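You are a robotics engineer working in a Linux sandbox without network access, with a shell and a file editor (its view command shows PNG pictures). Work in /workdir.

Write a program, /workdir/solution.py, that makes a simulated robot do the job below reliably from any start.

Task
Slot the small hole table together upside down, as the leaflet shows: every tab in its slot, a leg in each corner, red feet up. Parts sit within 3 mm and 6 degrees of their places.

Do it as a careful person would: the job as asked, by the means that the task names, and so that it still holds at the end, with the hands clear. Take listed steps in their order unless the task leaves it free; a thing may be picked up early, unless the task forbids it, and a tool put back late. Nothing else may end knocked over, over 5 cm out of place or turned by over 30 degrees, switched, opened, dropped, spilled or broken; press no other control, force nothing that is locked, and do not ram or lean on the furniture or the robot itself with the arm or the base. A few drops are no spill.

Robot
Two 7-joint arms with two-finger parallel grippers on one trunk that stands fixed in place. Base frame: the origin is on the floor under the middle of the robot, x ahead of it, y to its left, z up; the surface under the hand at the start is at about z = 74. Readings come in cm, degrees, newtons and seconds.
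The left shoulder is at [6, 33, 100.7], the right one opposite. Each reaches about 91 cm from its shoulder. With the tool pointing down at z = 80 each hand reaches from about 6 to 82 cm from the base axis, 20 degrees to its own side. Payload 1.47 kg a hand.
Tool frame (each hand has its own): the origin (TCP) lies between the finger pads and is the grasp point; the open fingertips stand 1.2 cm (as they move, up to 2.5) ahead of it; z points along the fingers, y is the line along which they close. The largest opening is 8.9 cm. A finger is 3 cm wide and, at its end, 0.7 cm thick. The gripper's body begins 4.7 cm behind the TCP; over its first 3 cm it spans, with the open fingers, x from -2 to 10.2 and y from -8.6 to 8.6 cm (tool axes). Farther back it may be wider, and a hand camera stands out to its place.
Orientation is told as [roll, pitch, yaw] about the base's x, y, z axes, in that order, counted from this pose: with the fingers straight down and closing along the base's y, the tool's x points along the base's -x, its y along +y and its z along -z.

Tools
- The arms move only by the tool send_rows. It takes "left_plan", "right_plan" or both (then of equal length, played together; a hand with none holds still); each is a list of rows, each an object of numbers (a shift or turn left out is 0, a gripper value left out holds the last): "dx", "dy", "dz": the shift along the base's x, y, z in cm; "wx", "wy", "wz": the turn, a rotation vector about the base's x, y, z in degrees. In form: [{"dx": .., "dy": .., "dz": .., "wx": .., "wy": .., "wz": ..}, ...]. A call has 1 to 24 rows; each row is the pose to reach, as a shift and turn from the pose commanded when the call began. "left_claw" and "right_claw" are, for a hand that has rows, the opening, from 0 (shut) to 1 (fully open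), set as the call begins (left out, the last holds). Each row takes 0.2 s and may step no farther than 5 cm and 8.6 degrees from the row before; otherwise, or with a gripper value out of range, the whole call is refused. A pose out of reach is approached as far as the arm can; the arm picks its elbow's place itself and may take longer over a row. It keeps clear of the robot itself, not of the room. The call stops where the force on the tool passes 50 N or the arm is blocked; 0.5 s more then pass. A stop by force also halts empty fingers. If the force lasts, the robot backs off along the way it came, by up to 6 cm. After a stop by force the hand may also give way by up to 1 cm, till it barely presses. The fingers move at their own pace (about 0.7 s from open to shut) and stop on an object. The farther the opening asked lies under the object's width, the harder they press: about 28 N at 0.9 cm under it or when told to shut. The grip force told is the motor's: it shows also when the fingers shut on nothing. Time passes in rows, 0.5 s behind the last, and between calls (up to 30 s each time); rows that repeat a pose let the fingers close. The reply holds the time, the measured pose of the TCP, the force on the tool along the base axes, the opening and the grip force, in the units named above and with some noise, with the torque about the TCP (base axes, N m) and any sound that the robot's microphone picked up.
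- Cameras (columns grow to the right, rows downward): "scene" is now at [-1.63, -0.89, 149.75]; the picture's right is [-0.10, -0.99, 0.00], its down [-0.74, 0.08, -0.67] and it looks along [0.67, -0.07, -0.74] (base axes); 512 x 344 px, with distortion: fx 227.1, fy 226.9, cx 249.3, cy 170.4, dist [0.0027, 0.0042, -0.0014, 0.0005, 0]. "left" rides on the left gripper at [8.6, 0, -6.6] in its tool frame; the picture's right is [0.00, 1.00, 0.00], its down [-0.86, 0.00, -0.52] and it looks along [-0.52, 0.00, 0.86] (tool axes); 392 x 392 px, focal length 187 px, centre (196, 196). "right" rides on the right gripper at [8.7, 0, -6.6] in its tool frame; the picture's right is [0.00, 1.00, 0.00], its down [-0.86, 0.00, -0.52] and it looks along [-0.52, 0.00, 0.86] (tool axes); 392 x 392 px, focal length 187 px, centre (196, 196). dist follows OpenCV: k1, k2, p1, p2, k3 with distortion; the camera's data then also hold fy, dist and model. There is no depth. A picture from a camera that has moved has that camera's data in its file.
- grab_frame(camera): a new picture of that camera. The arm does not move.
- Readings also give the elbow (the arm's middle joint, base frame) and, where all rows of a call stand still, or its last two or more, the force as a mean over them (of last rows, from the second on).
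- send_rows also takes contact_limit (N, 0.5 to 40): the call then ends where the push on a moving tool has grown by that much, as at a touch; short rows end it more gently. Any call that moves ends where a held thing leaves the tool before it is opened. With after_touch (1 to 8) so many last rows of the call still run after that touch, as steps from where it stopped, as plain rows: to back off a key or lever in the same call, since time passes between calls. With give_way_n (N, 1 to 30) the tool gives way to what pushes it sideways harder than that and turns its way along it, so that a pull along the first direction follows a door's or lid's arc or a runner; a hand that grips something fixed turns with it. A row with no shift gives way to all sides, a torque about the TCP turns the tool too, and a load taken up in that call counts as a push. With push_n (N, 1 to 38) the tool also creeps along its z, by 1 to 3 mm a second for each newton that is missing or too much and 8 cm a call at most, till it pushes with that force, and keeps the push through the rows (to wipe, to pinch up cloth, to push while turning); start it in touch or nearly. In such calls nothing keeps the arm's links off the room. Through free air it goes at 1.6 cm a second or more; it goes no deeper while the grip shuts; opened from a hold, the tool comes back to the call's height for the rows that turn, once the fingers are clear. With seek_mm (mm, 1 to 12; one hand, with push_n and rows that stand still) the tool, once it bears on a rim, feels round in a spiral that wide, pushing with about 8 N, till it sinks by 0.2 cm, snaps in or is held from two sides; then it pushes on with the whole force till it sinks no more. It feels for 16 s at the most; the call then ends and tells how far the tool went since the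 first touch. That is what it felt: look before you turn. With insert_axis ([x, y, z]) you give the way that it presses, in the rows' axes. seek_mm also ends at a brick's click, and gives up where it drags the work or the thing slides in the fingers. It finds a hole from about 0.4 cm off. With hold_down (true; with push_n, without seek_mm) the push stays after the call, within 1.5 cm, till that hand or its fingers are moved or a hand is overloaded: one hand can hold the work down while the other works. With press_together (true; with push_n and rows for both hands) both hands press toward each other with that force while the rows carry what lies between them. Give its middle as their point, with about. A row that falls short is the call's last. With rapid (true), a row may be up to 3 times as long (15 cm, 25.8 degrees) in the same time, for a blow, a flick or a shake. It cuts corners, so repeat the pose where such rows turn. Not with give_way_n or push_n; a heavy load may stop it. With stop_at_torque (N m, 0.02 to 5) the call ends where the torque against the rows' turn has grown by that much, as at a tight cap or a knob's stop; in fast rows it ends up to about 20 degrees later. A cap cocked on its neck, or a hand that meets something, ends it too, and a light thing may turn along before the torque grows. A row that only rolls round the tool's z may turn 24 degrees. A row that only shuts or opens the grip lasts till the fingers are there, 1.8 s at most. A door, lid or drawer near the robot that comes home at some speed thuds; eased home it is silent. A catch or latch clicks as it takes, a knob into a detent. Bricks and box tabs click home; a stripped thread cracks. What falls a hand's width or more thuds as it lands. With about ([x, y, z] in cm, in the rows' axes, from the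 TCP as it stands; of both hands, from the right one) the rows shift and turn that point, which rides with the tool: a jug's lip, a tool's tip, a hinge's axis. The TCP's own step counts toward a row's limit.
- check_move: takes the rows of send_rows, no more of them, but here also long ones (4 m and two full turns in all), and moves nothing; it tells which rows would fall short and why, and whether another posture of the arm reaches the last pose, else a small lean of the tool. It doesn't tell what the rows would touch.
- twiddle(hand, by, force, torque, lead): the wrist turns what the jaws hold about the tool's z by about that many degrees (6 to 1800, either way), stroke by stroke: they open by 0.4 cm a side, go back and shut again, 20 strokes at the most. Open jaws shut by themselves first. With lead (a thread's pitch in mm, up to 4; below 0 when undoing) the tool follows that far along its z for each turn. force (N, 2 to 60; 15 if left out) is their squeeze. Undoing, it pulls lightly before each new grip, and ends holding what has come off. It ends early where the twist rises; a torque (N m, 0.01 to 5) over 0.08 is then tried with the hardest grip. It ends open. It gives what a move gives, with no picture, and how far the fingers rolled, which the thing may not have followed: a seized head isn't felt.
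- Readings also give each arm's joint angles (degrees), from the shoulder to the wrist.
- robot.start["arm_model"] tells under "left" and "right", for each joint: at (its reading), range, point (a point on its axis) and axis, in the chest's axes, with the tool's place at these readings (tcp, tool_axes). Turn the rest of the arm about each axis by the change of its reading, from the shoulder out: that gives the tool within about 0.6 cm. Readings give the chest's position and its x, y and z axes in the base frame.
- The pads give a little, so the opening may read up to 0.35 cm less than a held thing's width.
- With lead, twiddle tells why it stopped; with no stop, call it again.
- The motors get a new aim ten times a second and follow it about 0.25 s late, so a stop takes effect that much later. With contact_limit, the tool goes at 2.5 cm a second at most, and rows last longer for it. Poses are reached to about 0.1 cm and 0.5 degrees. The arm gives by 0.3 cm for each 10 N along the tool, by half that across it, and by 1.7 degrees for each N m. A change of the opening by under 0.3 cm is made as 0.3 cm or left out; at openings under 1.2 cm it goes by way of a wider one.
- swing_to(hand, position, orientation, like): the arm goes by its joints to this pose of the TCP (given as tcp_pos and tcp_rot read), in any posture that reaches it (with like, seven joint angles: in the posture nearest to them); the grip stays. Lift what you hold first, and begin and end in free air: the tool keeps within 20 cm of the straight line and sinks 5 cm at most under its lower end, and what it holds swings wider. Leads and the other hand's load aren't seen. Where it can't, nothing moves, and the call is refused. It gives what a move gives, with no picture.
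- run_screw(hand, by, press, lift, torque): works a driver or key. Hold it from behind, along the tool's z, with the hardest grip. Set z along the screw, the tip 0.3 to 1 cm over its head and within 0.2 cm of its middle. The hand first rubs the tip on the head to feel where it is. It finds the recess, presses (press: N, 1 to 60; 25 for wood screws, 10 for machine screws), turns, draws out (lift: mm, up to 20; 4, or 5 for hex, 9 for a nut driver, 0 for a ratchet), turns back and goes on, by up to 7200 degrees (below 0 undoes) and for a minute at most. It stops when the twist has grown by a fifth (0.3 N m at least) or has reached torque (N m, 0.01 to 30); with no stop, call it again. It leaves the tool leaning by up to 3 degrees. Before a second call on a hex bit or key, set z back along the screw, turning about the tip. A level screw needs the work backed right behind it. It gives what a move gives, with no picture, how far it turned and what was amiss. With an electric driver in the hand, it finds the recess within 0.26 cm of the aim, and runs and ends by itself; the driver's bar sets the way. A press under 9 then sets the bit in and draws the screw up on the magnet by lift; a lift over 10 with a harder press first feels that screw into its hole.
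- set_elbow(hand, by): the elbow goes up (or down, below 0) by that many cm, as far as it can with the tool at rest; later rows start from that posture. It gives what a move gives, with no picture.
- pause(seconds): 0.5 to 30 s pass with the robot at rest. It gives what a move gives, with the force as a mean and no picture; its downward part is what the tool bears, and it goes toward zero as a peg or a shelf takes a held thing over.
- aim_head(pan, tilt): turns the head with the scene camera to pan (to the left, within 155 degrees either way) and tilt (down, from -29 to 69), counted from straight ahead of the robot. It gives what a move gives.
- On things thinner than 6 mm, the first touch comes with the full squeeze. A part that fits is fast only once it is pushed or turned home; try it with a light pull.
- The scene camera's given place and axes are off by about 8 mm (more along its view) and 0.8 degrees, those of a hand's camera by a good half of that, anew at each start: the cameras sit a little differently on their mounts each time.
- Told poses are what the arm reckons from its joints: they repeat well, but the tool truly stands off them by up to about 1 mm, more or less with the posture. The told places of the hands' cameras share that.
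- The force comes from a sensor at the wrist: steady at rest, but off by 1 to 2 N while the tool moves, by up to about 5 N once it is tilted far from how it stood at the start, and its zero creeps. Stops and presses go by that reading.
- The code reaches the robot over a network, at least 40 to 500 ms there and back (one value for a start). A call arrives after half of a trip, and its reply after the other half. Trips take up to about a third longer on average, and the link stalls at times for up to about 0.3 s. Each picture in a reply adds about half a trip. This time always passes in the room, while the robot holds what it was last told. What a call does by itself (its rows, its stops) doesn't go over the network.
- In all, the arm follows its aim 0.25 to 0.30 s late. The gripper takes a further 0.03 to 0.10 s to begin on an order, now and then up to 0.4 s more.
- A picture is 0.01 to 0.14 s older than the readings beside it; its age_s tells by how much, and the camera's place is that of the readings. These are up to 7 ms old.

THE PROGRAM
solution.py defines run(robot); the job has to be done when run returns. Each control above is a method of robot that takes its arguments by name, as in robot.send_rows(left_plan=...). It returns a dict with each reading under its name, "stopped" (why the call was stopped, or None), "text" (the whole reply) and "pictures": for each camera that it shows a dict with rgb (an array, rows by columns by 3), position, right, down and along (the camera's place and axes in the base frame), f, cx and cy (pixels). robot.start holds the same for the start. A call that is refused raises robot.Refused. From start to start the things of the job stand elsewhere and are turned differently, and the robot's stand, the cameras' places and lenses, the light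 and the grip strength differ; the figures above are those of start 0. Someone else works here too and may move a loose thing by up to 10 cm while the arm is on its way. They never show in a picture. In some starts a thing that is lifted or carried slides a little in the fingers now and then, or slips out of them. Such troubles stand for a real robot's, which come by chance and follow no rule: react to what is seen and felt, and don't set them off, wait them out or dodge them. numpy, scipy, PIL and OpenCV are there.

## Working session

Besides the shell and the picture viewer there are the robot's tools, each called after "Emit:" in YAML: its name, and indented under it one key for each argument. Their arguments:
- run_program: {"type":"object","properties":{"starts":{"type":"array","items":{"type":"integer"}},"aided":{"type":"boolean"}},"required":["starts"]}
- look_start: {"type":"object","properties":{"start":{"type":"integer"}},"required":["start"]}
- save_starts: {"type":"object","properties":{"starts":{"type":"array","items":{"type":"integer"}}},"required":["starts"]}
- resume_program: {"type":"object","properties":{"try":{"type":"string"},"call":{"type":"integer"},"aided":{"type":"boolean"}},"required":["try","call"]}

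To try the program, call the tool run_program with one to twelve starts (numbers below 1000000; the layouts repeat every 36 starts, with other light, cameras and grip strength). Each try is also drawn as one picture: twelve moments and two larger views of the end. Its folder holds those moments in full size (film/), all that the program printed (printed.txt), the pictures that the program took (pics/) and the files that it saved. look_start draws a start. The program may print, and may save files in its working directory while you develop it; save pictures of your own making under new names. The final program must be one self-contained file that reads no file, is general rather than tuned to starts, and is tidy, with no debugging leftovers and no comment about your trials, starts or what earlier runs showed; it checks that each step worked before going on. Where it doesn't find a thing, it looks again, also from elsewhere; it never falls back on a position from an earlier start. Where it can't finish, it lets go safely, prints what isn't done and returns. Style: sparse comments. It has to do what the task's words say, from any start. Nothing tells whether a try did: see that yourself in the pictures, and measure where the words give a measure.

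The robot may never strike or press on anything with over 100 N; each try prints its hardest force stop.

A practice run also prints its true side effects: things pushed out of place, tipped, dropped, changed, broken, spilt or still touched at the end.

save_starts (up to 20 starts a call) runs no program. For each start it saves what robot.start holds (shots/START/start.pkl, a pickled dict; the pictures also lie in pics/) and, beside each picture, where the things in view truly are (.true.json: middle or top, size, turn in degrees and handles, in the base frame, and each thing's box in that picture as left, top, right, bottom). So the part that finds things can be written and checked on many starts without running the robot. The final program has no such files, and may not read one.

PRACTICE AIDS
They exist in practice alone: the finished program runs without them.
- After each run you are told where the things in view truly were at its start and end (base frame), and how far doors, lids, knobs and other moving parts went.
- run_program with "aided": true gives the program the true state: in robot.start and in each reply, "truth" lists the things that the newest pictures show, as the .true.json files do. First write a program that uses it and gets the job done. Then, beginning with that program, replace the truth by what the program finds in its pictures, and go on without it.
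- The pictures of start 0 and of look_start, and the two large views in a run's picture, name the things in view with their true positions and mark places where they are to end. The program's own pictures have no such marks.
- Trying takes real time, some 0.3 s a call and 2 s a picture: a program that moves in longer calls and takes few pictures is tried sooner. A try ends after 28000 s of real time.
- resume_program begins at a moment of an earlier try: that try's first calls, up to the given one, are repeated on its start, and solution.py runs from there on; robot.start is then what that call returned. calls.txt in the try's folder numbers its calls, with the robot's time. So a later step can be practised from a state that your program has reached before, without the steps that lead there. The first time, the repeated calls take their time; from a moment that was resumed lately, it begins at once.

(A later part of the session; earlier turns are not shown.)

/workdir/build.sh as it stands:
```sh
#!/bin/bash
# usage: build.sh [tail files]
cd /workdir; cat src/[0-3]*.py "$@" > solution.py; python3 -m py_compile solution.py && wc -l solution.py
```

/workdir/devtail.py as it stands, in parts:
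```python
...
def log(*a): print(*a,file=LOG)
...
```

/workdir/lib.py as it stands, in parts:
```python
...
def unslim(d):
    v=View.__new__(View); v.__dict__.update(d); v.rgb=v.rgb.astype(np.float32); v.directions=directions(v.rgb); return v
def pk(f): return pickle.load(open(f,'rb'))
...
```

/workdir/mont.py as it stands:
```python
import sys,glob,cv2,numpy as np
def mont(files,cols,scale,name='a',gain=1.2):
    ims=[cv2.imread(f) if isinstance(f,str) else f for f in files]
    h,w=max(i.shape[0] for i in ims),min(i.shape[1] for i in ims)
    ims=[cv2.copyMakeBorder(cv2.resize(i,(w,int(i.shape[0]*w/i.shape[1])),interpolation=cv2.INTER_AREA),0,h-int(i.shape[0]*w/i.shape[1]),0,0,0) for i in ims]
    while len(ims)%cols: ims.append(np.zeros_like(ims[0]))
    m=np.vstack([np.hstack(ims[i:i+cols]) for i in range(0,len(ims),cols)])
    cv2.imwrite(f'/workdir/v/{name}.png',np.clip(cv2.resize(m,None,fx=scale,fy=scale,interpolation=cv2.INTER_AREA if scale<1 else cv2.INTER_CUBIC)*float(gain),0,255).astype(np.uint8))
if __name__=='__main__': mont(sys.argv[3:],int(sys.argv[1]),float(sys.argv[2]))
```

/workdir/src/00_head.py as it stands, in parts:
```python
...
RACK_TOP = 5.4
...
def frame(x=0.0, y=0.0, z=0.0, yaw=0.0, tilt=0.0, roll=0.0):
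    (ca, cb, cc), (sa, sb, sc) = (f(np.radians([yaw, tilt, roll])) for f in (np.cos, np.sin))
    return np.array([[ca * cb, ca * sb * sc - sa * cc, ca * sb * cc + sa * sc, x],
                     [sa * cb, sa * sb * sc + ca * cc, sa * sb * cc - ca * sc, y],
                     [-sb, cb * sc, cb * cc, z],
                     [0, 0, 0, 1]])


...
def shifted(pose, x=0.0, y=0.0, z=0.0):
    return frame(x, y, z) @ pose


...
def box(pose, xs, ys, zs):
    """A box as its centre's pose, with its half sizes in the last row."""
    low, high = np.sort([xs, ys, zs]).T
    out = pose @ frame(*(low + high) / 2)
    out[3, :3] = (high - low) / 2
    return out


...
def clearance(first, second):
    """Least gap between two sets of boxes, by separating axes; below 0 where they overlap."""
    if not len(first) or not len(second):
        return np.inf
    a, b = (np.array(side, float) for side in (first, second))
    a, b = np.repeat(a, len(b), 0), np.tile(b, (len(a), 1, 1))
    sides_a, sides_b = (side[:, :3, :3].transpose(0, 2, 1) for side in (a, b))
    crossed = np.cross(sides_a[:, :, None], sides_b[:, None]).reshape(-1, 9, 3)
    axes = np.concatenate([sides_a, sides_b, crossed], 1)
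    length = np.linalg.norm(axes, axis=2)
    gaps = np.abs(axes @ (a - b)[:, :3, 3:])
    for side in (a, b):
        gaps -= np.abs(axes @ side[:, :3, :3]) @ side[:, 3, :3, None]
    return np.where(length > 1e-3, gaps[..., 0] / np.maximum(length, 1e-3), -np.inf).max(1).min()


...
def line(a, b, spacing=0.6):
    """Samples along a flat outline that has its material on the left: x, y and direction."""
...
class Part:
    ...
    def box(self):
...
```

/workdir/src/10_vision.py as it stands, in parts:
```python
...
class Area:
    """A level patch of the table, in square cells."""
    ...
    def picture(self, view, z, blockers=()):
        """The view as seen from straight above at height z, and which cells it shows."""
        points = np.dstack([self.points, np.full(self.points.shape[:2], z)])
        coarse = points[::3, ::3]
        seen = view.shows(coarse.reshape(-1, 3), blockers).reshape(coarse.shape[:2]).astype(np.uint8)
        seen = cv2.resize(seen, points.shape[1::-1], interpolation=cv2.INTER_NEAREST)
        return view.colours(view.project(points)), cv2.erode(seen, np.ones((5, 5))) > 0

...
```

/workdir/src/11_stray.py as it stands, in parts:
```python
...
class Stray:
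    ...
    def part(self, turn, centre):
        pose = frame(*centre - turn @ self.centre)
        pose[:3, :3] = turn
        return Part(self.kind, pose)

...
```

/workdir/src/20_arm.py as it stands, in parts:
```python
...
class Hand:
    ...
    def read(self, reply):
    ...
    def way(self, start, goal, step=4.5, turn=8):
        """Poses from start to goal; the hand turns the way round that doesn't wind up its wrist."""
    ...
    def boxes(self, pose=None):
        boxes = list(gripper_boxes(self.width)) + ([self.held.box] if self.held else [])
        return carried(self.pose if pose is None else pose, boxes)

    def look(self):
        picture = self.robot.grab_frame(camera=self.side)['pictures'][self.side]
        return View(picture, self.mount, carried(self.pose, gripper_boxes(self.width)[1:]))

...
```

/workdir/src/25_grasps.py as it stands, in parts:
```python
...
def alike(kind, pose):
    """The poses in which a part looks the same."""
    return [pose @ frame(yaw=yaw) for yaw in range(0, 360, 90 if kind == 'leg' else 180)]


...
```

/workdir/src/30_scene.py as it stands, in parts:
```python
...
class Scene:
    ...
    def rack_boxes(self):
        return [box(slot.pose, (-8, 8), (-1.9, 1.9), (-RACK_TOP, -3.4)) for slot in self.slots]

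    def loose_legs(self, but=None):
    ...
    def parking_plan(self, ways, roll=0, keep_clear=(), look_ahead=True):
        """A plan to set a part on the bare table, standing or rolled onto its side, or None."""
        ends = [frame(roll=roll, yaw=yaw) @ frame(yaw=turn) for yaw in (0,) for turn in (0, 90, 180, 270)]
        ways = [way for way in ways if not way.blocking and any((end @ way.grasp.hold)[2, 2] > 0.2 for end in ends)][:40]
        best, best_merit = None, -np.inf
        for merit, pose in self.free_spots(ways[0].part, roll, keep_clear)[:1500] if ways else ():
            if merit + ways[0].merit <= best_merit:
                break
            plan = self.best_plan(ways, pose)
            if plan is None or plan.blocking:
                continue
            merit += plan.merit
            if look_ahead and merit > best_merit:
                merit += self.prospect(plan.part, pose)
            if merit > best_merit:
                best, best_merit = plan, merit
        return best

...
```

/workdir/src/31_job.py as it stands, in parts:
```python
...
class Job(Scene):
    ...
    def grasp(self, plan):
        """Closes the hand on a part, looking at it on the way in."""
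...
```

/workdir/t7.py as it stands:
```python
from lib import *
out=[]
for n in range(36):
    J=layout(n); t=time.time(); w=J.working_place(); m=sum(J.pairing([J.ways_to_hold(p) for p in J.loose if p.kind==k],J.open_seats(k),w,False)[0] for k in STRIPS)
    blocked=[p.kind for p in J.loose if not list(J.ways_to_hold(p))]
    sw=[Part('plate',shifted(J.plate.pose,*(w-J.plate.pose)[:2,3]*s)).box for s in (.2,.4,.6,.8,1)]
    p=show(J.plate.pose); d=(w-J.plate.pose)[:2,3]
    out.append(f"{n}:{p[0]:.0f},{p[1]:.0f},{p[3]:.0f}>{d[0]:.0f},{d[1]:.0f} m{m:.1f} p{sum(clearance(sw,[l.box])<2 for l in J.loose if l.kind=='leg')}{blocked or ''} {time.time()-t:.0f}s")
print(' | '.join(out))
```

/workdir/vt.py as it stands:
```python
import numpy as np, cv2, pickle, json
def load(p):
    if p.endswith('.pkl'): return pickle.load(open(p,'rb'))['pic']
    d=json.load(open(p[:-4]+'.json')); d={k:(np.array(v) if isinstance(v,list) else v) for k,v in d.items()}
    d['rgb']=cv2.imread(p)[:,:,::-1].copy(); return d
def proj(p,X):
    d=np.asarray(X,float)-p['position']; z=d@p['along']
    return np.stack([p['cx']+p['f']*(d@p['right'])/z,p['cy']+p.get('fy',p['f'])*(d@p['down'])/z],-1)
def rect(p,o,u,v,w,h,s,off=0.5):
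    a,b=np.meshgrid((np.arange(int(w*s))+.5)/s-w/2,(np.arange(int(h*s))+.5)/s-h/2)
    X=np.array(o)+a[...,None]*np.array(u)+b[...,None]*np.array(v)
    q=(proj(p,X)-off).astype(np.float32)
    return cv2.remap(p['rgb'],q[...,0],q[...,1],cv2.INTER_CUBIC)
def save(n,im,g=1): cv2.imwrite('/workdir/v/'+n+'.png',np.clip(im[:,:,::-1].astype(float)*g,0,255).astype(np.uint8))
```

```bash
                lower = max(stops + [0.15]) if aim > 0.5 else aim - (5.5 - load) / STIFFNESS
                if lower < -1.2:
                    break
                poses = [pose(z, offset) for z in np.linspace(aim, lower, int((aim - lower) / 0.5) + 2)[1:]]
                through = hand.play(poses + poses[-1:], **({'contact_limit': 12} if aim - lower > 0.6 else {}))
                aim = lower if through else hand.load().pose[2, 3] - target[2, 3]
            elif height < 0.2:
                return True
            elif load > 10:
                aim += (load - 5.5) / STIFFNESS
                hand.play([pose(aim, offset)] * 2)
            else:
                sweep = next(patterns, None)
                if sweep is None:
                    break
                offset = sweep[-1]
                hand.play([pose(aim, shift) for shift in sweep + [offset]])
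        return False

    def inspect(self, hand, part):
        """The part that the hand has just let go of, as it shows from one side."""
        poses = [shifted(hand.pose, *side * hand.pose[:2, 1], 4) for side in (-7, 7)]
        self.travel(hand, max(poses, key=hand.reserve), FULL_OPENING)
        hand.rest()
        view = hand.look()
        self.follow_plate([view])
        spread = (0.3, 0.3, 0.3, 2, 0.7, 0.7) if part.kind == 'leg' else (0.3, 0.3, 0.3, 2, 2, 3)
        return refine(part, [view], self.obstacles(part), spread, (6, 4, 3, 2, 1.5))

    def fit_part(self, seat, plan):
        hand, kind = plan.hand, plan.part.kind
        seat = nearest_alike(kind, seat, inverse(self.plate.pose) @ plan.end)
        self.take(plan)
        for _ in range(3):
            self.sound(hand, seat)
            self.line_up(hand, shifted(seat, z=RIMS[kind][0] + 0.7))
            if self.feel_in(hand, self.plate.pose @ seat):
                break
            log('   RETRY')
            height = (hand.load().pose - self.plate.pose @ seat)[2, 3]
            hand.move(shifted(hand.pose, z=RIMS[kind][0] + 1.6 - height), step=1)
        else:
            raise Trouble(f'the {kind} did not go into its seat')
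        part = hand.load()
        self.loose.append(part)
        self.let_go(hand)
        seen = self.inspect(hand, part)
        log('   FITTED', kind, show(inverse(self.plate.pose @ seat) @ seen.pose @ frame(z=-2.25)) + [0, 0, 2.25, 0, 0, 0], round(seen.support, 2), seen.count)
        self.loose.remove(part)
        if seen.support > 0.5 and sits_at(seen, self.plate.pose @ seat):
            self.fitted.append((kind, seat))
        else:
            self.missing.append(part)

    def park(self, plan):
        """Carries out a plan that ends on the bare table."""
        hand, kind = plan.hand, plan.part.kind
        log('park at', show(plan.end))
        if not hand.held:
            self.take(plan)
        self.travel(hand, shifted(plan.end, z=2) @ inverse(hand.held.pose))
        if not self.set_down(hand, 3.5):
            self.room[np.linalg.norm(self.area.points - hand.load().centre[:2], axis=2) < 4] = 0
            raise Trouble(f'the {kind} touched nothing')
        part = Part(kind, plan.end)
        (self.loose if part.upright else self.missing).append(part)
        self.let_go(hand)

    def set_aside(self, hand):
        """Sets down the part that a hand holds."""
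        part, hold = hand.load(), inverse(hand.held.pose)
        ways = [Plan(0, part, hand, part.pose, hand.grasp._replace(hold=hold), None, [])]
        plan = None if by_edges(hand.grasp) else self.parking_plan(ways) or self.parking_plan(ways, look_ahead=False)
        plan = plan or self.parking_plan(ways, 90, look_ahead=False) or self.parking_plan(ways, 135, look_ahead=False)
        if plan is None:
            raise DeadEnd(f'there was no place to set a {part.kind} down')
        self.park(plan)

    def hand_over(self, way, offer):
        """Picks up a flat strip by its edges and passes it to the other hand."""
        giver, kind = way.hand, way.part.kind
        log('hand over at', show(offer.part.pose))
        self.take(way)
        self.travel(giver, offer.part.pose @ inverse(giver.held.pose))
        giver.rest()
        self.check_grip(giver, giver.look(), (0.4, 0.2, 0.1, 4, 0.5, 3))
        self.grasp(offer._replace(part=giver.load(), start=nearest_alike(kind, giver.load().pose, offer.start)))
        giver.held = None
        giver.grip(way.grasp.opening)
        giver.move(giver.pose @ frame(z=9), step=1.5)
        self.use(offer.hand)

    def rescue(self, part):
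        """One move toward getting a part to stand on the bare table, within reach."""
        log('RESCUE', part.kind, show(part.pose))
        if clearance([part.box], self.obstacles(part)) < -1.5:
            self.loose.remove(part)
            return self.missing.append(part)
        ways = self.ways_to_hold(part, rescue_grasps(part.kind))
        plan = self.parking_plan(ways)
        if plan:
            return self.park(plan)
        flat = [] if part.kind == 'leg' else self.ways_to_hold(part, edge_grasps(part.kind))
        for way in [way for way in flat if not way.blocking][:6]:
            offer = self.handover_plan(way)
            if offer:
                return self.hand_over(way, offer)
        plan = self.parking_plan(flat, 90) or self.parking_plan(ways, 90 if part.kind == 'leg' else 135)
        if plan:
            return self.park(plan)
        for way in flat + ways:
            if way.blocking:
                return self.clear_away(way.blocking[0])
        raise Trouble(f'the fingers had no room at a {part.kind}')

    def clear_away(self, leg, keep_clear=()):
        plan = self.parking_plan(self.ways_to_hold(leg), keep_clear=keep_clear, look_ahead=False)
        if plan is None:
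            raise Trouble('a leg stood in the way')
        self.park(plan)

    def drag_plate(self, goal):
        """Draws the plate along by a strip that stands in it."""
        log('drag to', show(goal)[:4])
        shift = (goal - self.plate.pose)[:2, 3]
        ways = [way._replace(merit=way.merit + way.hand.ease(shifted(way.start @ way.grasp.hold, *shift)))
                for part in self.assembly() if part.kind in STRIPS for way in self.ways_to_hold(part)]
        plan = max(ways, key=lambda way: way.merit, default=None)
        if plan is None or plan.merit == -np.inf:
            raise Trouble('the plate could not be drawn nearer')
        if plan.blocking:
            return self.clear_away(plan.blocking[0], self.corridor(goal))
        hand = plan.hand
        self.grasp(plan)
        try:
            end = shifted(hand.aim, *shift, -0.1)
            eased = shifted(end, *-0.2 * shift / np.linalg.norm(shift))
            hand.play(hand.way(hand.aim, end, 0.8) + [end, end, eased, eased])
            hs(hand, '   dragged')
            self.plate = Part('plate', shifted(self.plate.pose, *(hand.load().pose - plan.part.pose)[:2, 3]))
            self.let_go(hand)
        except Slipped:
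            raise Trouble('the plate was not drawn along') from None
        if not self.follow_plate([hand.look()]):
            raise Trouble('the plate did not show')

    # The steps

    def advance(self, kind):
        """Fits a part of that kind, or makes a move that this needs first."""
        parts, seats = [part for part in self.loose if part.kind == kind], self.open_seats(kind)
        pairs = self.pairing([self.ways_to_hold(part) for part in parts], seats, self.plate.pose)[1]
        pairs = [(seat, plan) for seat, plan in pairs if plan]
        if not pairs:
            return self.rescue(parts[0])
        seat, plan = max(pairs, key=lambda pair: pair[1].merit)
        if plan.blocking:
            return self.clear_away(plan.blocking[0])
        self.fit_part(seat, plan)

    def check_work(self):
        """Looks the finished table over; parts that don't show in their seats count as missing."""
        views = self.look_around(self.plate.centre)
        if not self.follow_plate(views):
            raise Trouble('the plate did not show')
        good = []
        for part in self.assembly()[1:]:
            seen = refit(part, views, self.obstacles(part), (0.2, 0.2, 0.2, 2, 2, 2))
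            log('   check', part.kind, (seen.centre - part.centre), show(inverse(part.pose) @ seen.pose)[3:], round(seen.support, 2), seen.count)
            good.append(seen.support > 0.35 and sits_at(seen, part.pose, 0.4))
            if not good[-1]:
                self.missing.append(part)
        keep('final', dict(views=[slim(v) for v in views], plate=self.plate.pose))
        self.fitted = list(itertools.compress(self.fitted, good))
        self.done = all(good)

    def step(self):
        if self.doubt is not None or self.missing:
            self.withdraw()
            self.take_stock(self.missing[0].centre if self.missing else self.doubt)
            self.doubt = None
        checkpoint(self)
        if self.holder():
            return self.set_aside(self.holder())
        for part in self.loose:
            if self.astray(part):
                return self.rescue(part)
        kind = next((kind for kind in STEPS if self.open_seats(kind)), None)
        if kind is None:
            return self.check_work()
        goal = self.working_place()
        if distance(goal, self.plate.pose) > 1:
            corridor = self.corridor(goal)
            for leg in self.loose_legs():
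                if clearance(corridor, [leg.box]) < 2:
                    return self.clear_away(leg, corridor)
            if self.fitted:
                return self.drag_plate(goal)
        self.advance(kind)

    def work(self):
        moves, last = collections.Counter(), 'no move brought it further'
        while not self.done:
            moves[len(self.fitted)] += 1
            if moves[len(self.fitted)] > PATIENCE:
                raise DeadEnd(last)
            try:
                self.step() if self.area else self.survey()
            except (Trouble, self.robot.Refused) as trouble:
                log('TROUBLE', trouble)
                print('Setback:', trouble)
                last, self.doubt = str(trouble), self.busy.pose[:3, 3]
                if isinstance(trouble, Slipped):
                    self.missing.append(trouble.part)

    def leave(self):
        """Lets go of whatever is held and takes the hands clear."""
        for move in (lambda: self.holder() and self.set_aside(self.holder()), self.release, lambda: self.use(None)):
            try:
                move()
            except (Trouble, DeadEnd, self.robot.Refused) as trouble:
                print('Setback:', trouble)

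    def release(self):
        for hand in self.hands:
            if hand.held:
                hand.move(shifted(hand.pose, z=TABLE - hand.pose[2, 3]), step=0.5, contact_limit=4)
                self.let_go(hand)
        self.withdraw()


def run(robot):
    job = make_job(robot)
    try:
        job.work()
    except DeadEnd as reason:
        log('GAVE UP', reason)
        undone = [f'{len(job.open_seats(kind))} x {kind}' for kind in STEPS if job.open_seats(kind)]
        print(f'Not done: {", ".join(undone) or "the last check"} ({reason}).')
    else:
        log('DONE')
        print('The table is assembled.')
    job.leave()
E
python3 - <<'E'
s=open('/workdir/src/11_stray.py').read()
a=s.index('    def find(self')
s=s[:a]+'''    def find(self, near, hints=(), radius=14):
        """The likely parts, each with a merit; hints are parts at poses worth a look."""
        found = [self.settle(part) for part in list(hints) + self.candidates(near, radius)]
        layers = [cv2.GaussianBlur(clue, (0, 0), 1.2) * np.float32([1.6, 1.6, 1, 1]) for clue in self.clues]
        for part in found:
            part.score = self.scores(part.pose[None, :3, :3], part.centre[None], layers, 1)[0]
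            part.merit = part.score * part.support ** 2
        self.found = found  # dev
        return [part for part in found if part.support > 0.5 and part.count > 70 and part.merit > 0.1]
'''
s=s.replace("return [(self.part(turns[i], centres[i]), score[i]) for i in","return [self.part(turns[i], centres[i]) for i in")
open('/workdir/src/11_stray.py','w').write(s)
s=open('/workdir/devtail.py').read()
a=s.index('def checkpoint'); b=s.index('def make_job')
s=s[:a]+'''def checkpoint(j):
    n=j.robot.n; log('== call',n)
    keep('state%04d'%n,dict(n=n,start={k:j.robot.start[k] for k in j.robot.start if k!='pictures'},plate=bare(j.plate),fitted=list(j.fitted),loose=[bare(p) for p in j.loose],slots=[bare(p) for p in j.slots],missing=[bare(p) for p in j.missing],furniture=j.furniture,
        area=j.area.__dict__,room=j.room,hands=[dict({k:v for k,v in h.__dict__.items() if k not in('robot','move')},held=bare(h.held),grasp=h.grasp and tuple(h.grasp)) for h in j.hands]))
def restore(robot,f):
    d=pickle.load(open(f,'rb')); robot.start=d['start']; robot.n=d['n']; j=Job(robot)
    j.plate=Part(*d['plate']); j.fitted=d['fitted']; j.furniture=d['furniture']
    j.loose,j.slots,j.missing=([Part(*p) for p in d[k]] for k in ('loose','slots','missing'))
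    j.area=Area.__new__(Area); j.area.__dict__=d['area']; j.room=d['room']
    for h,v in zip(j.hands,d['hands']): h.__dict__.update(v); h.held=h.held and Part(*h.held); h.grasp=h.grasp and Grasp(*h.grasp)
    return j
'''+s[b:]
open('/workdir/devtail.py','w').write(s)
s=open('/workdir/lib.py').read()
s=s.replace("J.racks","J.slots").replace("    return J\n","    J.furniture=[TABLE_TOP]+J.rack_boxes()\n    return J\n")
s+='''
def state(f):
    src=open('/workdir/devtail.py').read(); exec(src[src.index('def restore'):src.index('def make_job')],globals())
    return restore(FakeRobot(),f)
'''
open('/workdir/lib.py','w').write(s)
E
./build.sh devtail.py && python3 t7.py
```

```text
1783 solution.py
0:75,-1,-93>0,0 m-64.0 p0['long rib', 'long apron', 'long rib', 'long apron', 'cross rib', 'short apron', 'cross rib', 'short apron'] 0s | 1:63,-1,-97>0,0 m-64.0 p0['long rib', 'long apron', 'long rib', 'long apron', 'cross rib', 'short apron', 'cross rib', 'short apron'] 0s | 2:55,7,-91>0,0 m-64.0 p0['long rib', 'long apron', 'long rib', 'long apron', 'cross rib', 'short apron', 'cross rib', 'short apron'] 0s | 3:62,2,-178>0,0 m-64.0 p0['long rib', 'long apron', 'long rib', 'long apron', 'cross rib', 'short apron', 'cross rib', 'short apron'] 0s | 4:72,12,-86>0,0 m-64.0 p0['long rib', 'long apron', 'long rib', 'long apron', 'cross rib', 'short apron', 'cross rib', 'short apron'] 0s | 5:58,4,-100>0,0 m-64.0 p0['long rib', 'long apron', 'long rib', 'long apron', 'cross rib', 'short apron', 'cross rib', 'short apron'] 0s | 6:63,-4,-92>0,0 m-64.0 p0['long rib', 'long apron', 'long rib', 'long apron', 'cross rib', 'short apron', 'cross rib', 'short apron'] 0s | 7:59,1,104>0,0 m-64.0 p0['long rib', 'long apron', 'long rib', 'long apron', 'cross rib', 'short apron', 'cross rib', 'short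 apron'] 0s | 8:66,0,-7>0,0 m-64.0 p0['long rib', 'long apron', 'long rib', 'long apron', 'cross rib', 'short apron', 'cross rib', 'short apron'] 0s | 9:73,14,-91>0,0 m-64.0 p0['long rib', 'long apron', 'long rib', 'long apron', 'cross rib', 'short apron', 'cross rib', 'short apron'] 0s | 10:68,2,-90>0,0 m-64.0 p0['long rib', 'long apron', 'long rib', 'long apron', 'cross rib', 'short apron', 'cross rib', 'short apron'] 0s | 11:48,10,-177>0,0 m-64.0 p0['long rib', 'long apron', 'long rib', 'long apron', 'cross rib', 'short apron', 'cross rib', 'short apron'] 0s | 12:65,2,-92>0,0 m-64.0 p0['long rib', 'long apron', 'long rib', 'long apron', 'cross rib', 'short apron', 'cross rib', 'short apron'] 0s | 13:64,5,96>0,0 m-64.0 p0['long rib', 'long apron', 'long rib', 'long apron', 'cross rib', 'short apron', 'cross rib', 'short apron'] 0s | 14:62,3,-84>0,0 m-64.0 p0['long rib', 'long apron', 'long rib', 'long apron', 'cross rib', 'short apron', 'cross rib', 'short apron'] 0s | 15:59,17,-94>0,0 m-64.0 p0['long rib', 'long apron', 'long rib', 'long apron', 'cross rib', 'short apron', 'cross rib', 'short apron'] 0s | 16:69,13,-81>0,0 m-64.0 p0['long rib', 'long apron', 'long rib', 'long apron', 'cross rib', 'short apron', 'cross rib', 'short apron'] 0s | 17:68,11,-1>0,0 m-64.0 p0['long rib', 'long apron', 'long rib', 'long apron', 'cross rib', 'short apron', 'cross rib', 'short apron'] 0s | 18:57,4,107>0,0 m-64.0 p0['long rib', 'long apron', 'long rib', 'long apron', 'cross rib', 'short apron', 'cross rib', 'short apron'] 0s | 19:73,12,-92>0,0 m-64.0 p0['long rib', 'long apron', 'long rib', 'long apron', 'cross rib', 'short apron', 'cross rib', 'short apron'] 0s | 20:64,10,-84>0,0 m-64.0 p0['long rib', 'long apron', 'long rib', 'long apron', 'cross rib', 'short apron', 'cross rib',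 'short apron'] 0s | 21:64,13,-99>0,0 m-64.0 p0['long rib', 'long apron', 'long rib', 'long apron', 'cross rib', 'short apron', 'cross rib', 'short apron'] 0s | 22:72,-2,-77>0,0 m-64.0 p1['long rib', 'long apron', 'long rib', 'long apron', 'cross rib', 'short apron', 'cross rib', 'short apron'] 0s | 23:62,11,8>0,0 m-64.0 p0['long rib', 'long apron', 'long rib', 'long apron', 'cross rib', 'short apron', 'cross rib', 'short apron'] 0s | 24:63,6,-84>0,0 m-64.0 p0['long rib', 'long apron', 'long rib', 'long apron', 'cross rib', 'short apron', 'cross rib', 'short apron'] 0s | 25:67,2,-174>0,0 m-64.0 p0['long rib', 'long apron', 'long rib', 'long apron', 'cross rib', 'short apron', 'cross rib', 'short apron'] 0s | 26:67,6,-85>0,0 m-64.0 p0['long rib', 'long apron', 'long rib', 'long apron', 'cross rib', 'short apron', 'cross rib', 'short apron'] 0s | 27:59,8,-85>0,0 m-64.0 p0['long rib', 'long apron', 'long rib', 'long apron', 'cross rib', 'short apron', 'cross rib', 'short apron'] 0s | 28:66,7,-94>0,0 m-64.0 p0['long rib', 'long apron', 'long rib', 'long apron', 'cross rib', 'short apron', 'cross rib', 'short apron'] 0s | 29:62,12,-9>0,0 m-64.0 p0['long rib', 'long apron', 'long rib', 'long apron', 'cross rib', 'short apron', 'cross rib', 'short apron'] 0s | 30:58,9,0>0,0 m-64.0 p0['long rib', 'long apron', 'long rib', 'long apron', 'cross rib', 'short apron', 'cross rib', 'short apron'] 0s | 31:70,6,-88>0,0 m-64.0 p0['long rib', 'long apron', 'long rib', 'long apron', 'cross rib', 'short apron', 'cross rib', 'short apron'] 0s | 32:67,-6,80>0,0 m-64.0 p0['long rib', 'long apron', 'long rib', 'long apron', 'cross rib', 'short apron', 'cross rib', 'short apron'] 0s | 33:72,-7,-80>0,0 m-64.0 p0['long rib', 'long apron', 'long rib', 'long apron', 'cross rib', 'short apron', 'cross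 rib', 'short apron'] 0s | 34:66,6,-101>0,0 m-64.0 p0['long rib', 'long apron', 'long rib', 'long apron', 'cross rib', 'short apron', 'cross rib', 'short apron'] 0s | 35:69,12,-84>0,0 m-64.0 p0['long rib', 'long apron', 'long rib', 'long apron', 'cross rib', 'short apron', 'cross rib', 'short apron'] 0s
```

```bash
cd /workdir && cat > t11.py <<'E'
from lib import *
from mont import mont
d=pk('runs/021_start30/search0216.pkl'); d2=pk('runs/021_start7/search0131.pkl')
ims=[]
for d,c in ((d,(57.6,27.5)),(d2,(61.7,-23))):
  for v in [unslim(v) for v in d['views']][:2]:
    A=Area((c[0]-13,c[0]+13),(c[1]-10,c[1]+10),0.065)
    im=np.clip(A.picture(v,76.0)[0]*1.5,0,255).astype(np.uint8)[...,::-1].copy()
    for x in range(-12,13,2): cv2.line(im,(int((x+13)/.065),0),(int((x+13)/.065),12 if x%4 else 25),(0,255,255),1)
    ims.append(im)
mont(ims,2,1.2,gain=1)
E
python3 t11.py
```

```text
(no output)
```

View /workdir/v/a.png

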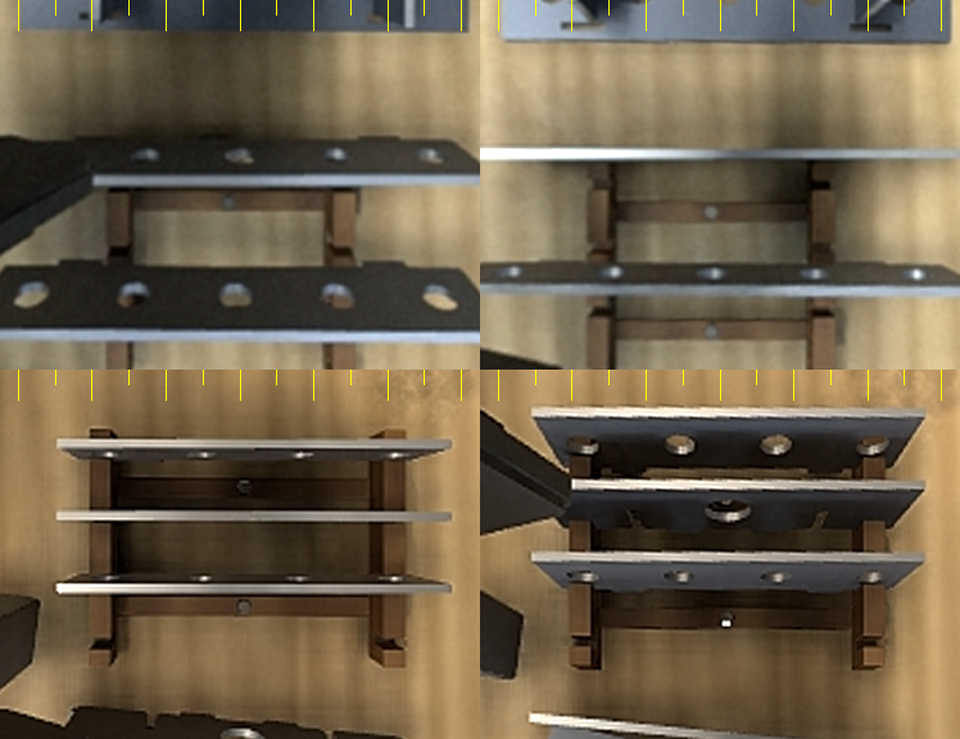

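```bash
cd /workdir && python3 - <<'E'
s=open('src/30_scene.py').read()
s=s.replace('''        return [box(slot.pose, (-8, 8), (-1.9, 1.9), (-RACK_TOP, -3.4)) for slot in self.slots]
''','''        boxes = []
        for slot in self.slots:
            bar, foot = 6 if 'long' in slot.kind else 7.75, shifted(slot.pose, z=-RACK_TOP)
            boxes += [box(foot, (x - 0.6, x + 0.6), (-1.7, 1.7), (0, 2.3)) for x in (-bar, bar)]
            boxes.append(box(foot, (-bar, bar), (-1.7, 1.7), (0, 0.5)))
        return boxes
''')
s=s.replace('''        ends = [frame(roll=roll, yaw=yaw) @ frame(yaw=turn) for yaw in (0,) for turn in (0, 90, 180, 270)]
        ways = [way for way in ways if not way.blocking and any((end @ way.grasp.hold)[2, 2] > 0.2 for end in ends)][:40]
''','''        ways = [way for way in ways if not way.blocking
                and any((end @ way.grasp.hold)[2, 2] > 0.2 for end in alike(way.part.kind, frame(roll=roll)))][:40]
''')
open('src/30_scene.py','w').write(s)
s=open('src/00_head.py').read()
old=s[s.index('    a, b = np.repeat(a, len(b), 0)'):s.index('    sides_a, sides_b')]
new='''    # Pairs whose upright bounding boxes lie far apart need no closer look.
    extent_a, extent_b = ((np.abs(side[:, :3, :3]) @ side[:, 3, :3, None])[..., 0] for side in (a, b))
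    rough = (np.abs(a[:, None, :3, 3] - b[:, :3, 3]) - extent_a[:, None] - extent_b).max(2)
    i, j = np.nonzero(rough <= max(3, rough.min()))
    a, b = a[i], b[j]
'''
s=s.replace(old,new)
open('src/00_head.py','w').write(s)
E
./build.sh devtail.py && python3 t7.py
```

```text
1792 solution.py
0:75,-1,-93>-16,2 m-1.7 p3 1s | 1:63,-1,-97>0,0 m-1.3 p0 0s | 2:55,7,-91>0,0 m0.0 p0 0s | 3:62,2,-178>0,0 m-8.2 p0 2s | 4:72,12,-86>-12,-4 m0.0 p3 1s | 5:58,4,-100>0,0 m-7.8 p0 1s | 6:63,-4,-92>0,0 m-1.0 p0 0s | 7:59,1,104>0,0 m0.0 p0 0s | 8:66,0,-7>-6,-3 m0.0 p0 1s | 9:73,14,-91>-10,3 m-3.8 p2 1s | 10:68,2,-90>-6,4 m-4.0 p2 1s | 11:48,10,-177>0,0 m-6.8 p0 1s | 12:65,2,-92>0,0 m-7.0 p0 2s | 13:64,5,96>0,0 m-0.9 p0 0s | 14:62,3,-84>0,0 m-4.9 p0 1s | 15:59,17,-94>0,0 m0.0 p0 0s | 16:69,13,-81>0,0 m-5.6 p0 1s | 17:68,11,-1>-8,0 m-6.4 p0 2s | 18:57,4,107>0,0 m-3.0 p0 0s | 19:73,12,-92>-12,0 m-3.8 p1 1s | 20:64,10,-84>0,0 m-2.0 p0 0s | 21:64,13,-99>0,0 m-2.0 p0 0s | 22:72,-2,-77>-10,0 m0.0 p2 1s | 23:62,11,8>0,0 m-3.0 p0 0s | 24:63,6,-84>0,0 m-0.1 p0 0s | 25:67,2,-174>-10,-3 m-0.8 p0 1s | 26:67,6,-85>0,0 m-8.5 p0 1s | 27:59,8,-85>0,0 m-4.8 p0 1s | 28:66,7,-94>0,0 m-7.8 p0 1s | 29:62,12,-9>0,0 m-2.2 p0 0s | 30:58,9,0>0,0 m-0.8 p0 0s | 31:70,6,-88>-10,0 m-3.0 p1 1s | 32:67,-6,80>0,0 m-3.4 p0 0s | 33:72,-7,-80>-12,3 m-3.0 p1 1s | 34:66,6,-101>-8,-2 m-0.2 p1 1s | 35:69,12,-84>0,0 m-4.9 p0 1s
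```

Emit:
run_program:
  starts: [41,62,40,15]

```text
start 41: the program ran to its end; ended at 1991 s after 1385 calls; force stops 1, the hardest at 50 N; side effects: none; picture: runs/022_start41/film.png
truly, at the start (base frame, cm): slotted hole plate middle [58.2, 4.4, 74.3], turned -100.0 degrees; long rib middle [62.0, 32.6, 76.9], turned 0.0 degrees; long apron middle [62.0, 29.2, 76.9], turned 0.0 degrees; long rib middle [62.0, 25.8, 76.9], turned 0.0 degrees; long apron middle [62.0, 22.4, 76.9], turned 0.0 degrees; cross rib middle [62.0, -13.4, 76.9], turned 0.0 degrees; short apron middle [62.0, -16.8, 76.9], turned 0.0 degrees; cross rib middle [62.0, -20.2, 76.9], turned 0.0 degrees; short apron middle [62.0, -23.6, 76.9], turned 0.0 degrees; square tube leg middle [54.4, -29.9, 79.5], turned 66.0 degrees; square tube leg middle [64.3, -29.0, 79.5], turned 61.0 degrees; square tube leg middle [44.1, 26.4, 79.5], turned 51.0 degrees; square tube leg middle [48.9, -14.5, 79.5], turned -178.0 degrees
truly, at the end (base frame, cm): slotted hole plate middle [58.0, 4.5, 74.3], turned -101.0 degrees; long rib middle [53.1, 5.5, 76.6], turned -101.0 degrees; long apron middle [67.4, 2.8, 76.6], turned -101.0 degrees; long rib middle [62.9, 3.6, 76.6], turned -101.0 degrees; long apron middle [45.0, 28.3, 74.2], turned -90.0 degrees; cross rib middle [59.4, 11.9, 76.6], turned -11.0 degrees; short apron middle [55.8, -7.3, 76.6], turned -11.0 degrees; cross rib middle [56.6, -2.9, 76.6], turned -11.0 degrees; short apron middle [60.3, 16.3, 76.6], turned 169.0 degrees; square tube leg middle [49.0, -3.7, 80.1], turned 79.0 degrees; square tube leg middle [66.9, 12.8, 80.1], turned -11.0 degrees; square tube leg middle [52.7, 15.4, 80.1],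 turned -101.0 degrees; square tube leg middle [63.3, -6.4, 80.1], turned -100.0 degrees; blue hose middle [48.5, 54.6, 74.5]; knurled nut middle [52.6, -53.0, 74.8], turned -90.0 degrees; knurled nut middle [52.6, -60.0, 74.8], turned -90.0 degrees
Setback: a long rib slipped out of the fingers
Setback: the fingers met something beside the long rib
Setback: the fingers met something beside the long rib
Setback: the cross rib was no longer there
Setback: the long apron was no longer there
Setback: the short apron was no longer there
Setback: the long apron was no longer there
Setback: the long apron was no longer there
Setback: the long apron was no longer there
Setback: the long apron was no longer there
Setback: the hand could not get to where it was going
Setback: the long apron was no longer there
Setback: the long apron was no longer there
Setback: the long apron was no longer there
Setback: the long apron was no longer there
Setback: the long apron was no longer there
Setback: the hand could not get to where it was going
Setback: the hand could not get to where it was going
Setback: the hand could not get to where it was going
Setback: the hand could not get to where it was going
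Setback: the hand could not get to where it was going
Not done: 1 x long apron (the hand could not get to where it was going).
Setback: it found no way there; nothing moved

start 62: the program ran to its end; ended at 873 s after 619 calls; force stops 0; side effects: none; picture: runs/022_start62/film.png
truly, at the start (base frame, cm): slotted hole plate middle [67.3, 6.2, 74.3], turned -85.0 degrees; long rib middle [67.0, 32.6, 76.9], turned 0.0 degrees; long apron middle [67.0, 29.2, 76.9], turned 0.0 degrees; long rib middle [67.0, 25.8, 76.9], turned 0.0 degrees; long apron middle [67.0, 22.4, 76.9], turned 0.0 degrees; cross rib middle [67.0, -13.4, 76.9], turned 0.0 degrees; short apron middle [67.0, -16.8, 76.9], turned 0.0 degrees; cross rib middle [67.0, -20.2, 76.9], turned 0.0 degrees; short apron middle [67.0, -23.6, 76.9], turned 0.0 degrees; square tube leg middle [51.7, -9.8, 79.5], turned 164.0 degrees; square tube leg middle [59.5, -31.8, 79.5], turned -22.0 degrees; square tube leg middle [49.2, 6.5, 79.5], turned -49.0 degrees; square tube leg middle [49.6, -20.7, 79.5], turned -59.0 degrees
truly, at the end (base frame, cm): slotted hole plate middle [61.6, 6.4, 74.3], turned -85.0 degrees; long rib middle [56.6, 5.9, 76.6], turned -85.0 degrees; long apron middle [67.0, 29.2, 76.9], turned 0.0 degrees; long rib middle [66.5, 6.9, 76.6], turned -85.0 degrees; long apron middle [48.8, 5.6, 74.5], turned -86.0 degrees; cross rib middle [60.9, 13.8, 76.6], turned 6.0 degrees; short apron middle [67.0, -16.8, 76.9], turned 0.0 degrees; cross rib middle [62.3, -1.1, 76.6], turned 6.0 degrees; short apron middle [67.0, -23.6, 76.9], turned 0.0 degrees; square tube leg middle [47.5, -31.7, 79.5], turned 90.0 degrees; square tube leg middle [59.5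, -31.8, 79.5], turned -22.0 degrees; square tube leg middle [53.4, 40.1, 79.5], turned -45.0 degrees; square tube leg middle [49.6, -20.7, 79.5], turned -59.0 degrees; blue hose middle [53.5, 54.6, 74.5]; knurled nut middle [57.6, -53.0, 74.8], turned -90.0 degrees; knurled nut middle [57.6, -60.0, 74.8], turned -90.0 degrees
Setback: the fingers had no room at a long apron
Setback: the fingers had no room at a long apron
Setback: the fingers had no room at a long apron
Setback: the fingers had no room at a long apron
Setback: the fingers had no room at a long apron
Setback: the fingers had no room at a long apron
Setback: the fingers had no room at a long apron
Setback: the fingers had no room at a long apron
Setback: the fingers had no room at a long apron
Setback: the fingers had no room at a long apron
Setback: the fingers had no room at a long apron
Setback: the fingers had no room at a long apron
Setback: the fingers had no room at a long apron
Setback: the fingers had no room at a long apron
Setback: the fingers had no room at a long apron
Setback: the fingers had no room at a long apron
Setback: the fingers had no room at a long apron
Setback: the fingers had no room at a long apron
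Setback: the fingers had no room at a long apron
Setback: the fingers had no room at a long apron
Setback: the fingers had no room at a long apron
Setback: the fingers had no room at a long apron
Setback: the fingers had no room at a long apron
Not done: 2 x long apron, 2 x short apron, 4 x leg (the fingers had no room at a long apron).

start 40: the program ran to its end; ended at 726 s after 369 calls; force stops 0; side effects: none; picture: runs/022_start40/film.png
truly, at the start (base frame, cm): slotted hole plate middle [71.6, 12.0, 74.3], turned -86.0 degrees; long rib middle [72.0, 37.6, 76.9], turned 0.0 degrees; long apron middle [72.0, 34.2, 76.9], turned 0.0 degrees; long rib middle [72.0, 30.8, 76.9], turned 0.0 degrees; long apron middle [72.0, 27.4, 76.9], turned 0.0 degrees; cross rib middle [72.0, -8.4, 76.9], turned 0.0 degrees; short apron middle [72.0, -11.8, 76.9], turned 0.0 degrees; cross rib middle [72.0, -15.2, 76.9], turned 0.0 degrees; short apron middle [72.0, -18.6, 76.9], turned 0.0 degrees; square tube leg middle [54.2, -2.9, 79.5], turned -100.0 degrees; square tube leg middle [55.2, -12.5, 79.5], turned 61.0 degrees; square tube leg middle [56.2, 15.7, 79.5], turned -167.0 degrees; square tube leg middle [53.9, 6.3, 79.5], turned -101.0 degrees; knurled nut middle [62.6, -48.0, 74.8], turned -90.0 degrees; pipe flange middle [70.4, -47.0, 74.9], turned -90.0 degrees
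truly, at the end (base frame, cm): slotted hole plate middle [55.0, 9.1, 74.3], turned -97.0 degrees; long rib middle [50.3, 9.7, 76.6], turned -97.0 degrees; long apron middle [72.0, 34.2, 76.9], turned 0.0 degrees; long rib middle [17.8, -9.7, 4.8], turned 71.0 degrees; long apron middle [72.0, 27.4, 76.9], turned 0.0 degrees; cross rib middle [72.0, -8.4, 76.9], turned 0.0 degrees; short apron middle [72.0, -11.8, 76.9], turned 0.0 degrees; cross rib middle [72.0, -15.2, 76.9], turned 0.0 degrees; short apron middle [72.0, -18.6, 76.9], turned 0.0 degrees; square tube leg middle [55.6, -26.0, 79.5], turned -135.0 degrees; square tube leg middle [55.2, -12.5, 79.5], turned 61.0 degrees; square tube leg middle [57.7, 45.8, 79.5], turned -135.0 degrees; square tube leg middle [51.7, 31.9, 79.5], turned -91.0 degrees; blue hose middle [58.5, 59.6, 74.5]; knurled nut middle [62.6, -48.0, 74.8], turned -90.0 degrees
Setback: the long rib was no longer there
Setback: the long rib was no longer there
Not done: 1 x long rib, 2 x cross rib, 2 x long apron, 2 x short apron, 4 x leg (there was no place to set a long rib down).
Setback: there was no place to set a long rib down

start 15: the program ran to its end; ended at 711 s after 499 calls; force stops 0; side effects: none; picture: runs/022_start15/film.png
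truly, at the start (base frame, cm): slotted hole plate middle [58.8, 16.7, 74.3], turned -94.0 degrees; long rib middle [57.0, 42.6, 76.9], turned 0.0 degrees; long apron middle [57.0, 39.2, 76.9], turned 0.0 degrees; long rib middle [57.0, 35.8, 76.9], turned 0.0 degrees; long apron middle [57.0, 32.4, 76.9], turned 0.0 degrees; cross rib middle [57.0, -3.4, 76.9], turned 0.0 degrees; short apron middle [57.0, -6.8, 76.9], turned 0.0 degrees; cross rib middle [57.0, -10.2, 76.9], turned 0.0 degrees; short apron middle [57.0, -13.6, 76.9], turned 0.0 degrees; square tube leg middle [41.6, 6.6, 79.5], turned -33.0 degrees; square tube leg middle [39.6, -5.0, 79.5], turned -32.0 degrees; square tube leg middle [39.4, 29.8, 79.5], turned 174.0 degrees; square tube leg middle [43.2, 15.4, 79.5], turned -37.0 degrees; blue plug middle [54.7, 59.3, 74.8], turned -90.0 degrees; blue hose middle [43.5, 64.5, 74.5]
truly, at the end (base frame, cm): slotted hole plate middle [58.8, 16.7, 74.3], turned -94.0 degrees; long rib middle [63.7, 16.4, 76.6], turned -94.0 degrees; long apron middle [68.2, 16.1, 76.6], turned -94.0 degrees; long rib middle [53.8, 17.0, 76.6], turned -94.0 degrees; long apron middle [49.3, 17.3, 76.6], turned -94.0 degrees; cross rib middle [59.2, 24.1, 76.6], turned -4.0 degrees; short apron middle [57.9, 4.7, 76.6], turned -4.0 degrees; cross rib middle [58.2, 9.2, 76.6], turned -4.0 degrees; short apron middle [59.5, 28.6, 76.6], turned -4.0 degrees; square tube leg middle [65.4, 6.5, 80.1], turned -4.0 degrees; square tube leg middle [50.9, 7.5, 80.1], turned -4.0 degrees; square tube leg middle [52.2, 26.9, 80.1], turned 176.0 degrees; square tube leg middle [66.7, 25.9, 80.1], turned -94.0 degrees; knurled nut middle [47.6, -50.0, 74.8], turned -90.0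 degrees; knurled nut middle [47.6, -43.0, 74.8], turned -90.0 degrees; branch saddle middle [54.6, -50.0, 75.5], turned -90.0 degrees
The table is assembled.
```

```bash
cd /workdir && cat > lg.sh <<'E'
#!/bin/bash
# brief log: drops the routine lines
grep -v -E "^      |^   (grip|miss|down|plate |gripped|SAG)" "$1/log.txt" | sed -E 's/  +/ /g; s/\[ /[/g; s/ \]/]/g; s/\. / /g; s/F \[[^]]*\]//' | cut -c1-${2:-150}
E
chmod +x lg.sh; ./lg.sh runs/022_start40 | sed -n '4,200p'
```

```text
== call 47
park at [57.62 45.93 85 135 -0 0.]
take leg left [56.21 15.69 84.96 102.94 -0 0.] grasp [0 0 -1.4 0 15 0.] merit 0.0
 seen [0.09 0.03 0 -0.36 -0 0.] 0.75 54 
 seen [0.01 0.05 -0.01 0.8 -0 0.] 0.72 52 
== call 63
park at [55.62 -26.07 85 135 -0 0.]
take leg right [54.19 -2.92 84.97 168.84 -0 0.] grasp [0 0 -1.4 0 15 0.] merit 0.0
 seen [-0.03 0.02 -0 -0.33 -0 0.] 0.74 53 
 seen [-0.03 0.02 0 1.42 -0 0.] 0.71 51 
== call 80
park at [51.62 31.93 85 90 -0 0.]
take leg left [53.9 6.28 84.97 76.66 -0 0.] grasp [0 0 -1.4 0 15 0.] merit 0.0
 seen [0.06 0.06 0 1.41 -0 0.] 0.78 56 
 seen [-0.01 0.04 -0 2.05 -0 0.] 0.69 50 
== call 95
take long rib left [71.96 30.89 79.4 -179.97 -0 0.] grasp [0 0 -0.6 0 25 0.] merit 0.0
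 seen [0.24 0.43 0 0.18 -0 0.] 0.53 98 
 seen [0.04 -0.04 -0 -0.13 -0 0.] 0.75 138 
 seen [0.21 -0.41 -0 0.01 -0 0.] 0.92 136 
 seen [0.06 -0.4 -0 -0.07 -0 0.] 0.78 115 
 seen [0.59 0.41 -0 0.03 -0 0.] 0.6 89 
 RETRY
 RETRY
 PLATE SEARCHED [54.93 9.19 74.61 82.76 -0 0.]
 FITTED long rib [3.5 -16.3 -0.89 11.87 1.73 -3.8] 0.15 26
 review long apron [-0.02 0.04 0.01 0.01 -0 0.] 0.89 652
 FOUND ('long rib', array([72.59, 9.17, 74.24, 95.77, 0 , 90.]), 0.97, [95, 145, 155, 83, 79], np.float32(1.41))
== call 217
RESCUE long rib [72.59 9.17 74.24 95.77 0 90.]
hand over at [44 -8 86 -150 0 -45.]
take long rib left [72.59 9.17 74.24 -84.23 -0 -90.] grasp [0 -2.04 -2.25 180 -0 -90.] merit -2.0
 seen [0.03 -0.01 0.02 -0.17 0.02 0.24] 0.89 116 
 seen [-0.02 0.04 0 0.08 -0.01 -0.11] 0.9 112 
take long rib right [44.01 -7.95 85.98 -149.75 0.47 -44.8] grasp [6 0 -0.6 0 15 0.] merit -1.3
 seen [0.09 0.16 0.06 -0.07 -0.12 -0.4] 0.6 100 
 seen [-0.12 0.4 -0.01 -0.07 0.27 2.32] 0.72 101 
 seen [0.02 -0.4 0.12 0.02 -0.11 -1.21] 0.77 109 
 seen [-0.02 0.41 0.01 -0.02 -0.1 1.73] 0.7 98 
== call 250
park at [75.62 5.93 79 -135 -0 0.]
== call 256
take long rib left [71.95 37.68 79.4 -179.97 -0 0.] grasp [0 0 -0.6 0 25 0.] merit 0.0
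 seen [-0.02 -0 0 -0.04 -0 0.] 0.96 88 
 seen [-0.04 -0.43 -0 -0.03 -0 0.] 0.51 76 
 seen [0.07 0.44 -0 0.08 -0 0.] 0.57 85 
 seen [0.17 -0.03 0 0.02 -0 0.] 0.89 57 
 FITTED long rib [-0.02 -0.01 0.04 0.1 0.08 -0.12] 0.8 136
== call 296
take long rib right [75.62 5.93 79 -135 -0 0.] grasp [0 0 -0.6 0 35 0.] merit -1.0
 seen [-0.14 0.6 -0 -0.28 -0 0.] 0.43 74 
 seen [0.08 0.54 -0 -0.02 -0 0.] 0.48 82 
 seen [0.28 -0.34 -0 0 -0 0.] 0.58 100 
 seen [0.04 0.37 -0 0.04 -0 0.] 0.53 73 
 seen [0.13 0.08 -0 -0.19 -0 0.] 0.36 50 
TROUBLE the long rib was no longer there
 review cross rib [-0.02 0.17 0.01 0.08 -0 0.] 0.79 309
 review short apron [0 0.17 0.02 0.08 -0 0.] 0.81 374
 review long rib [-0.17 -0.16 -0.01 0.1 -0 0.] 0.16 140
 FOUND ('long rib', array([79.35, 2.12, 74.26, -135.18, -0 , -90.]), 0.95, [148, 142, 85, 116, 82], np.float32(1.38))
== call 327
RESCUE long rib [79.35 2.12 74.26 -135.18 -0 -90.]
hand over at [52 0 86 -60 0 -45.]
take long rib right [79.35 2.12 74.26 -135.18 -0 -90.] grasp [3.79 -2.29 -2.5 15 0 90.] merit -5.5
 seen [0.03 -0.02 0.15 0.06 0.14 -0.55] 0.95 121 
 seen [0 0.01 0.02 -0.13 0.02 0.24] 0.86 101 
take long rib left [51.86 0.23 86.24 119.77 0.14 44.86] grasp [0.5 0 -0.6 0 15 0.] merit 1.4
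 seen [-0.09 0.41 0.05 0.66 0.22 1.14] 0.14 26 
TROUBLE the long rib was no longer there
 review leg [-0.01 0.05 -0 0.13 -0 0.] 0.84 203
== call 362
GAVE UP there was no place to set a long rib down
```

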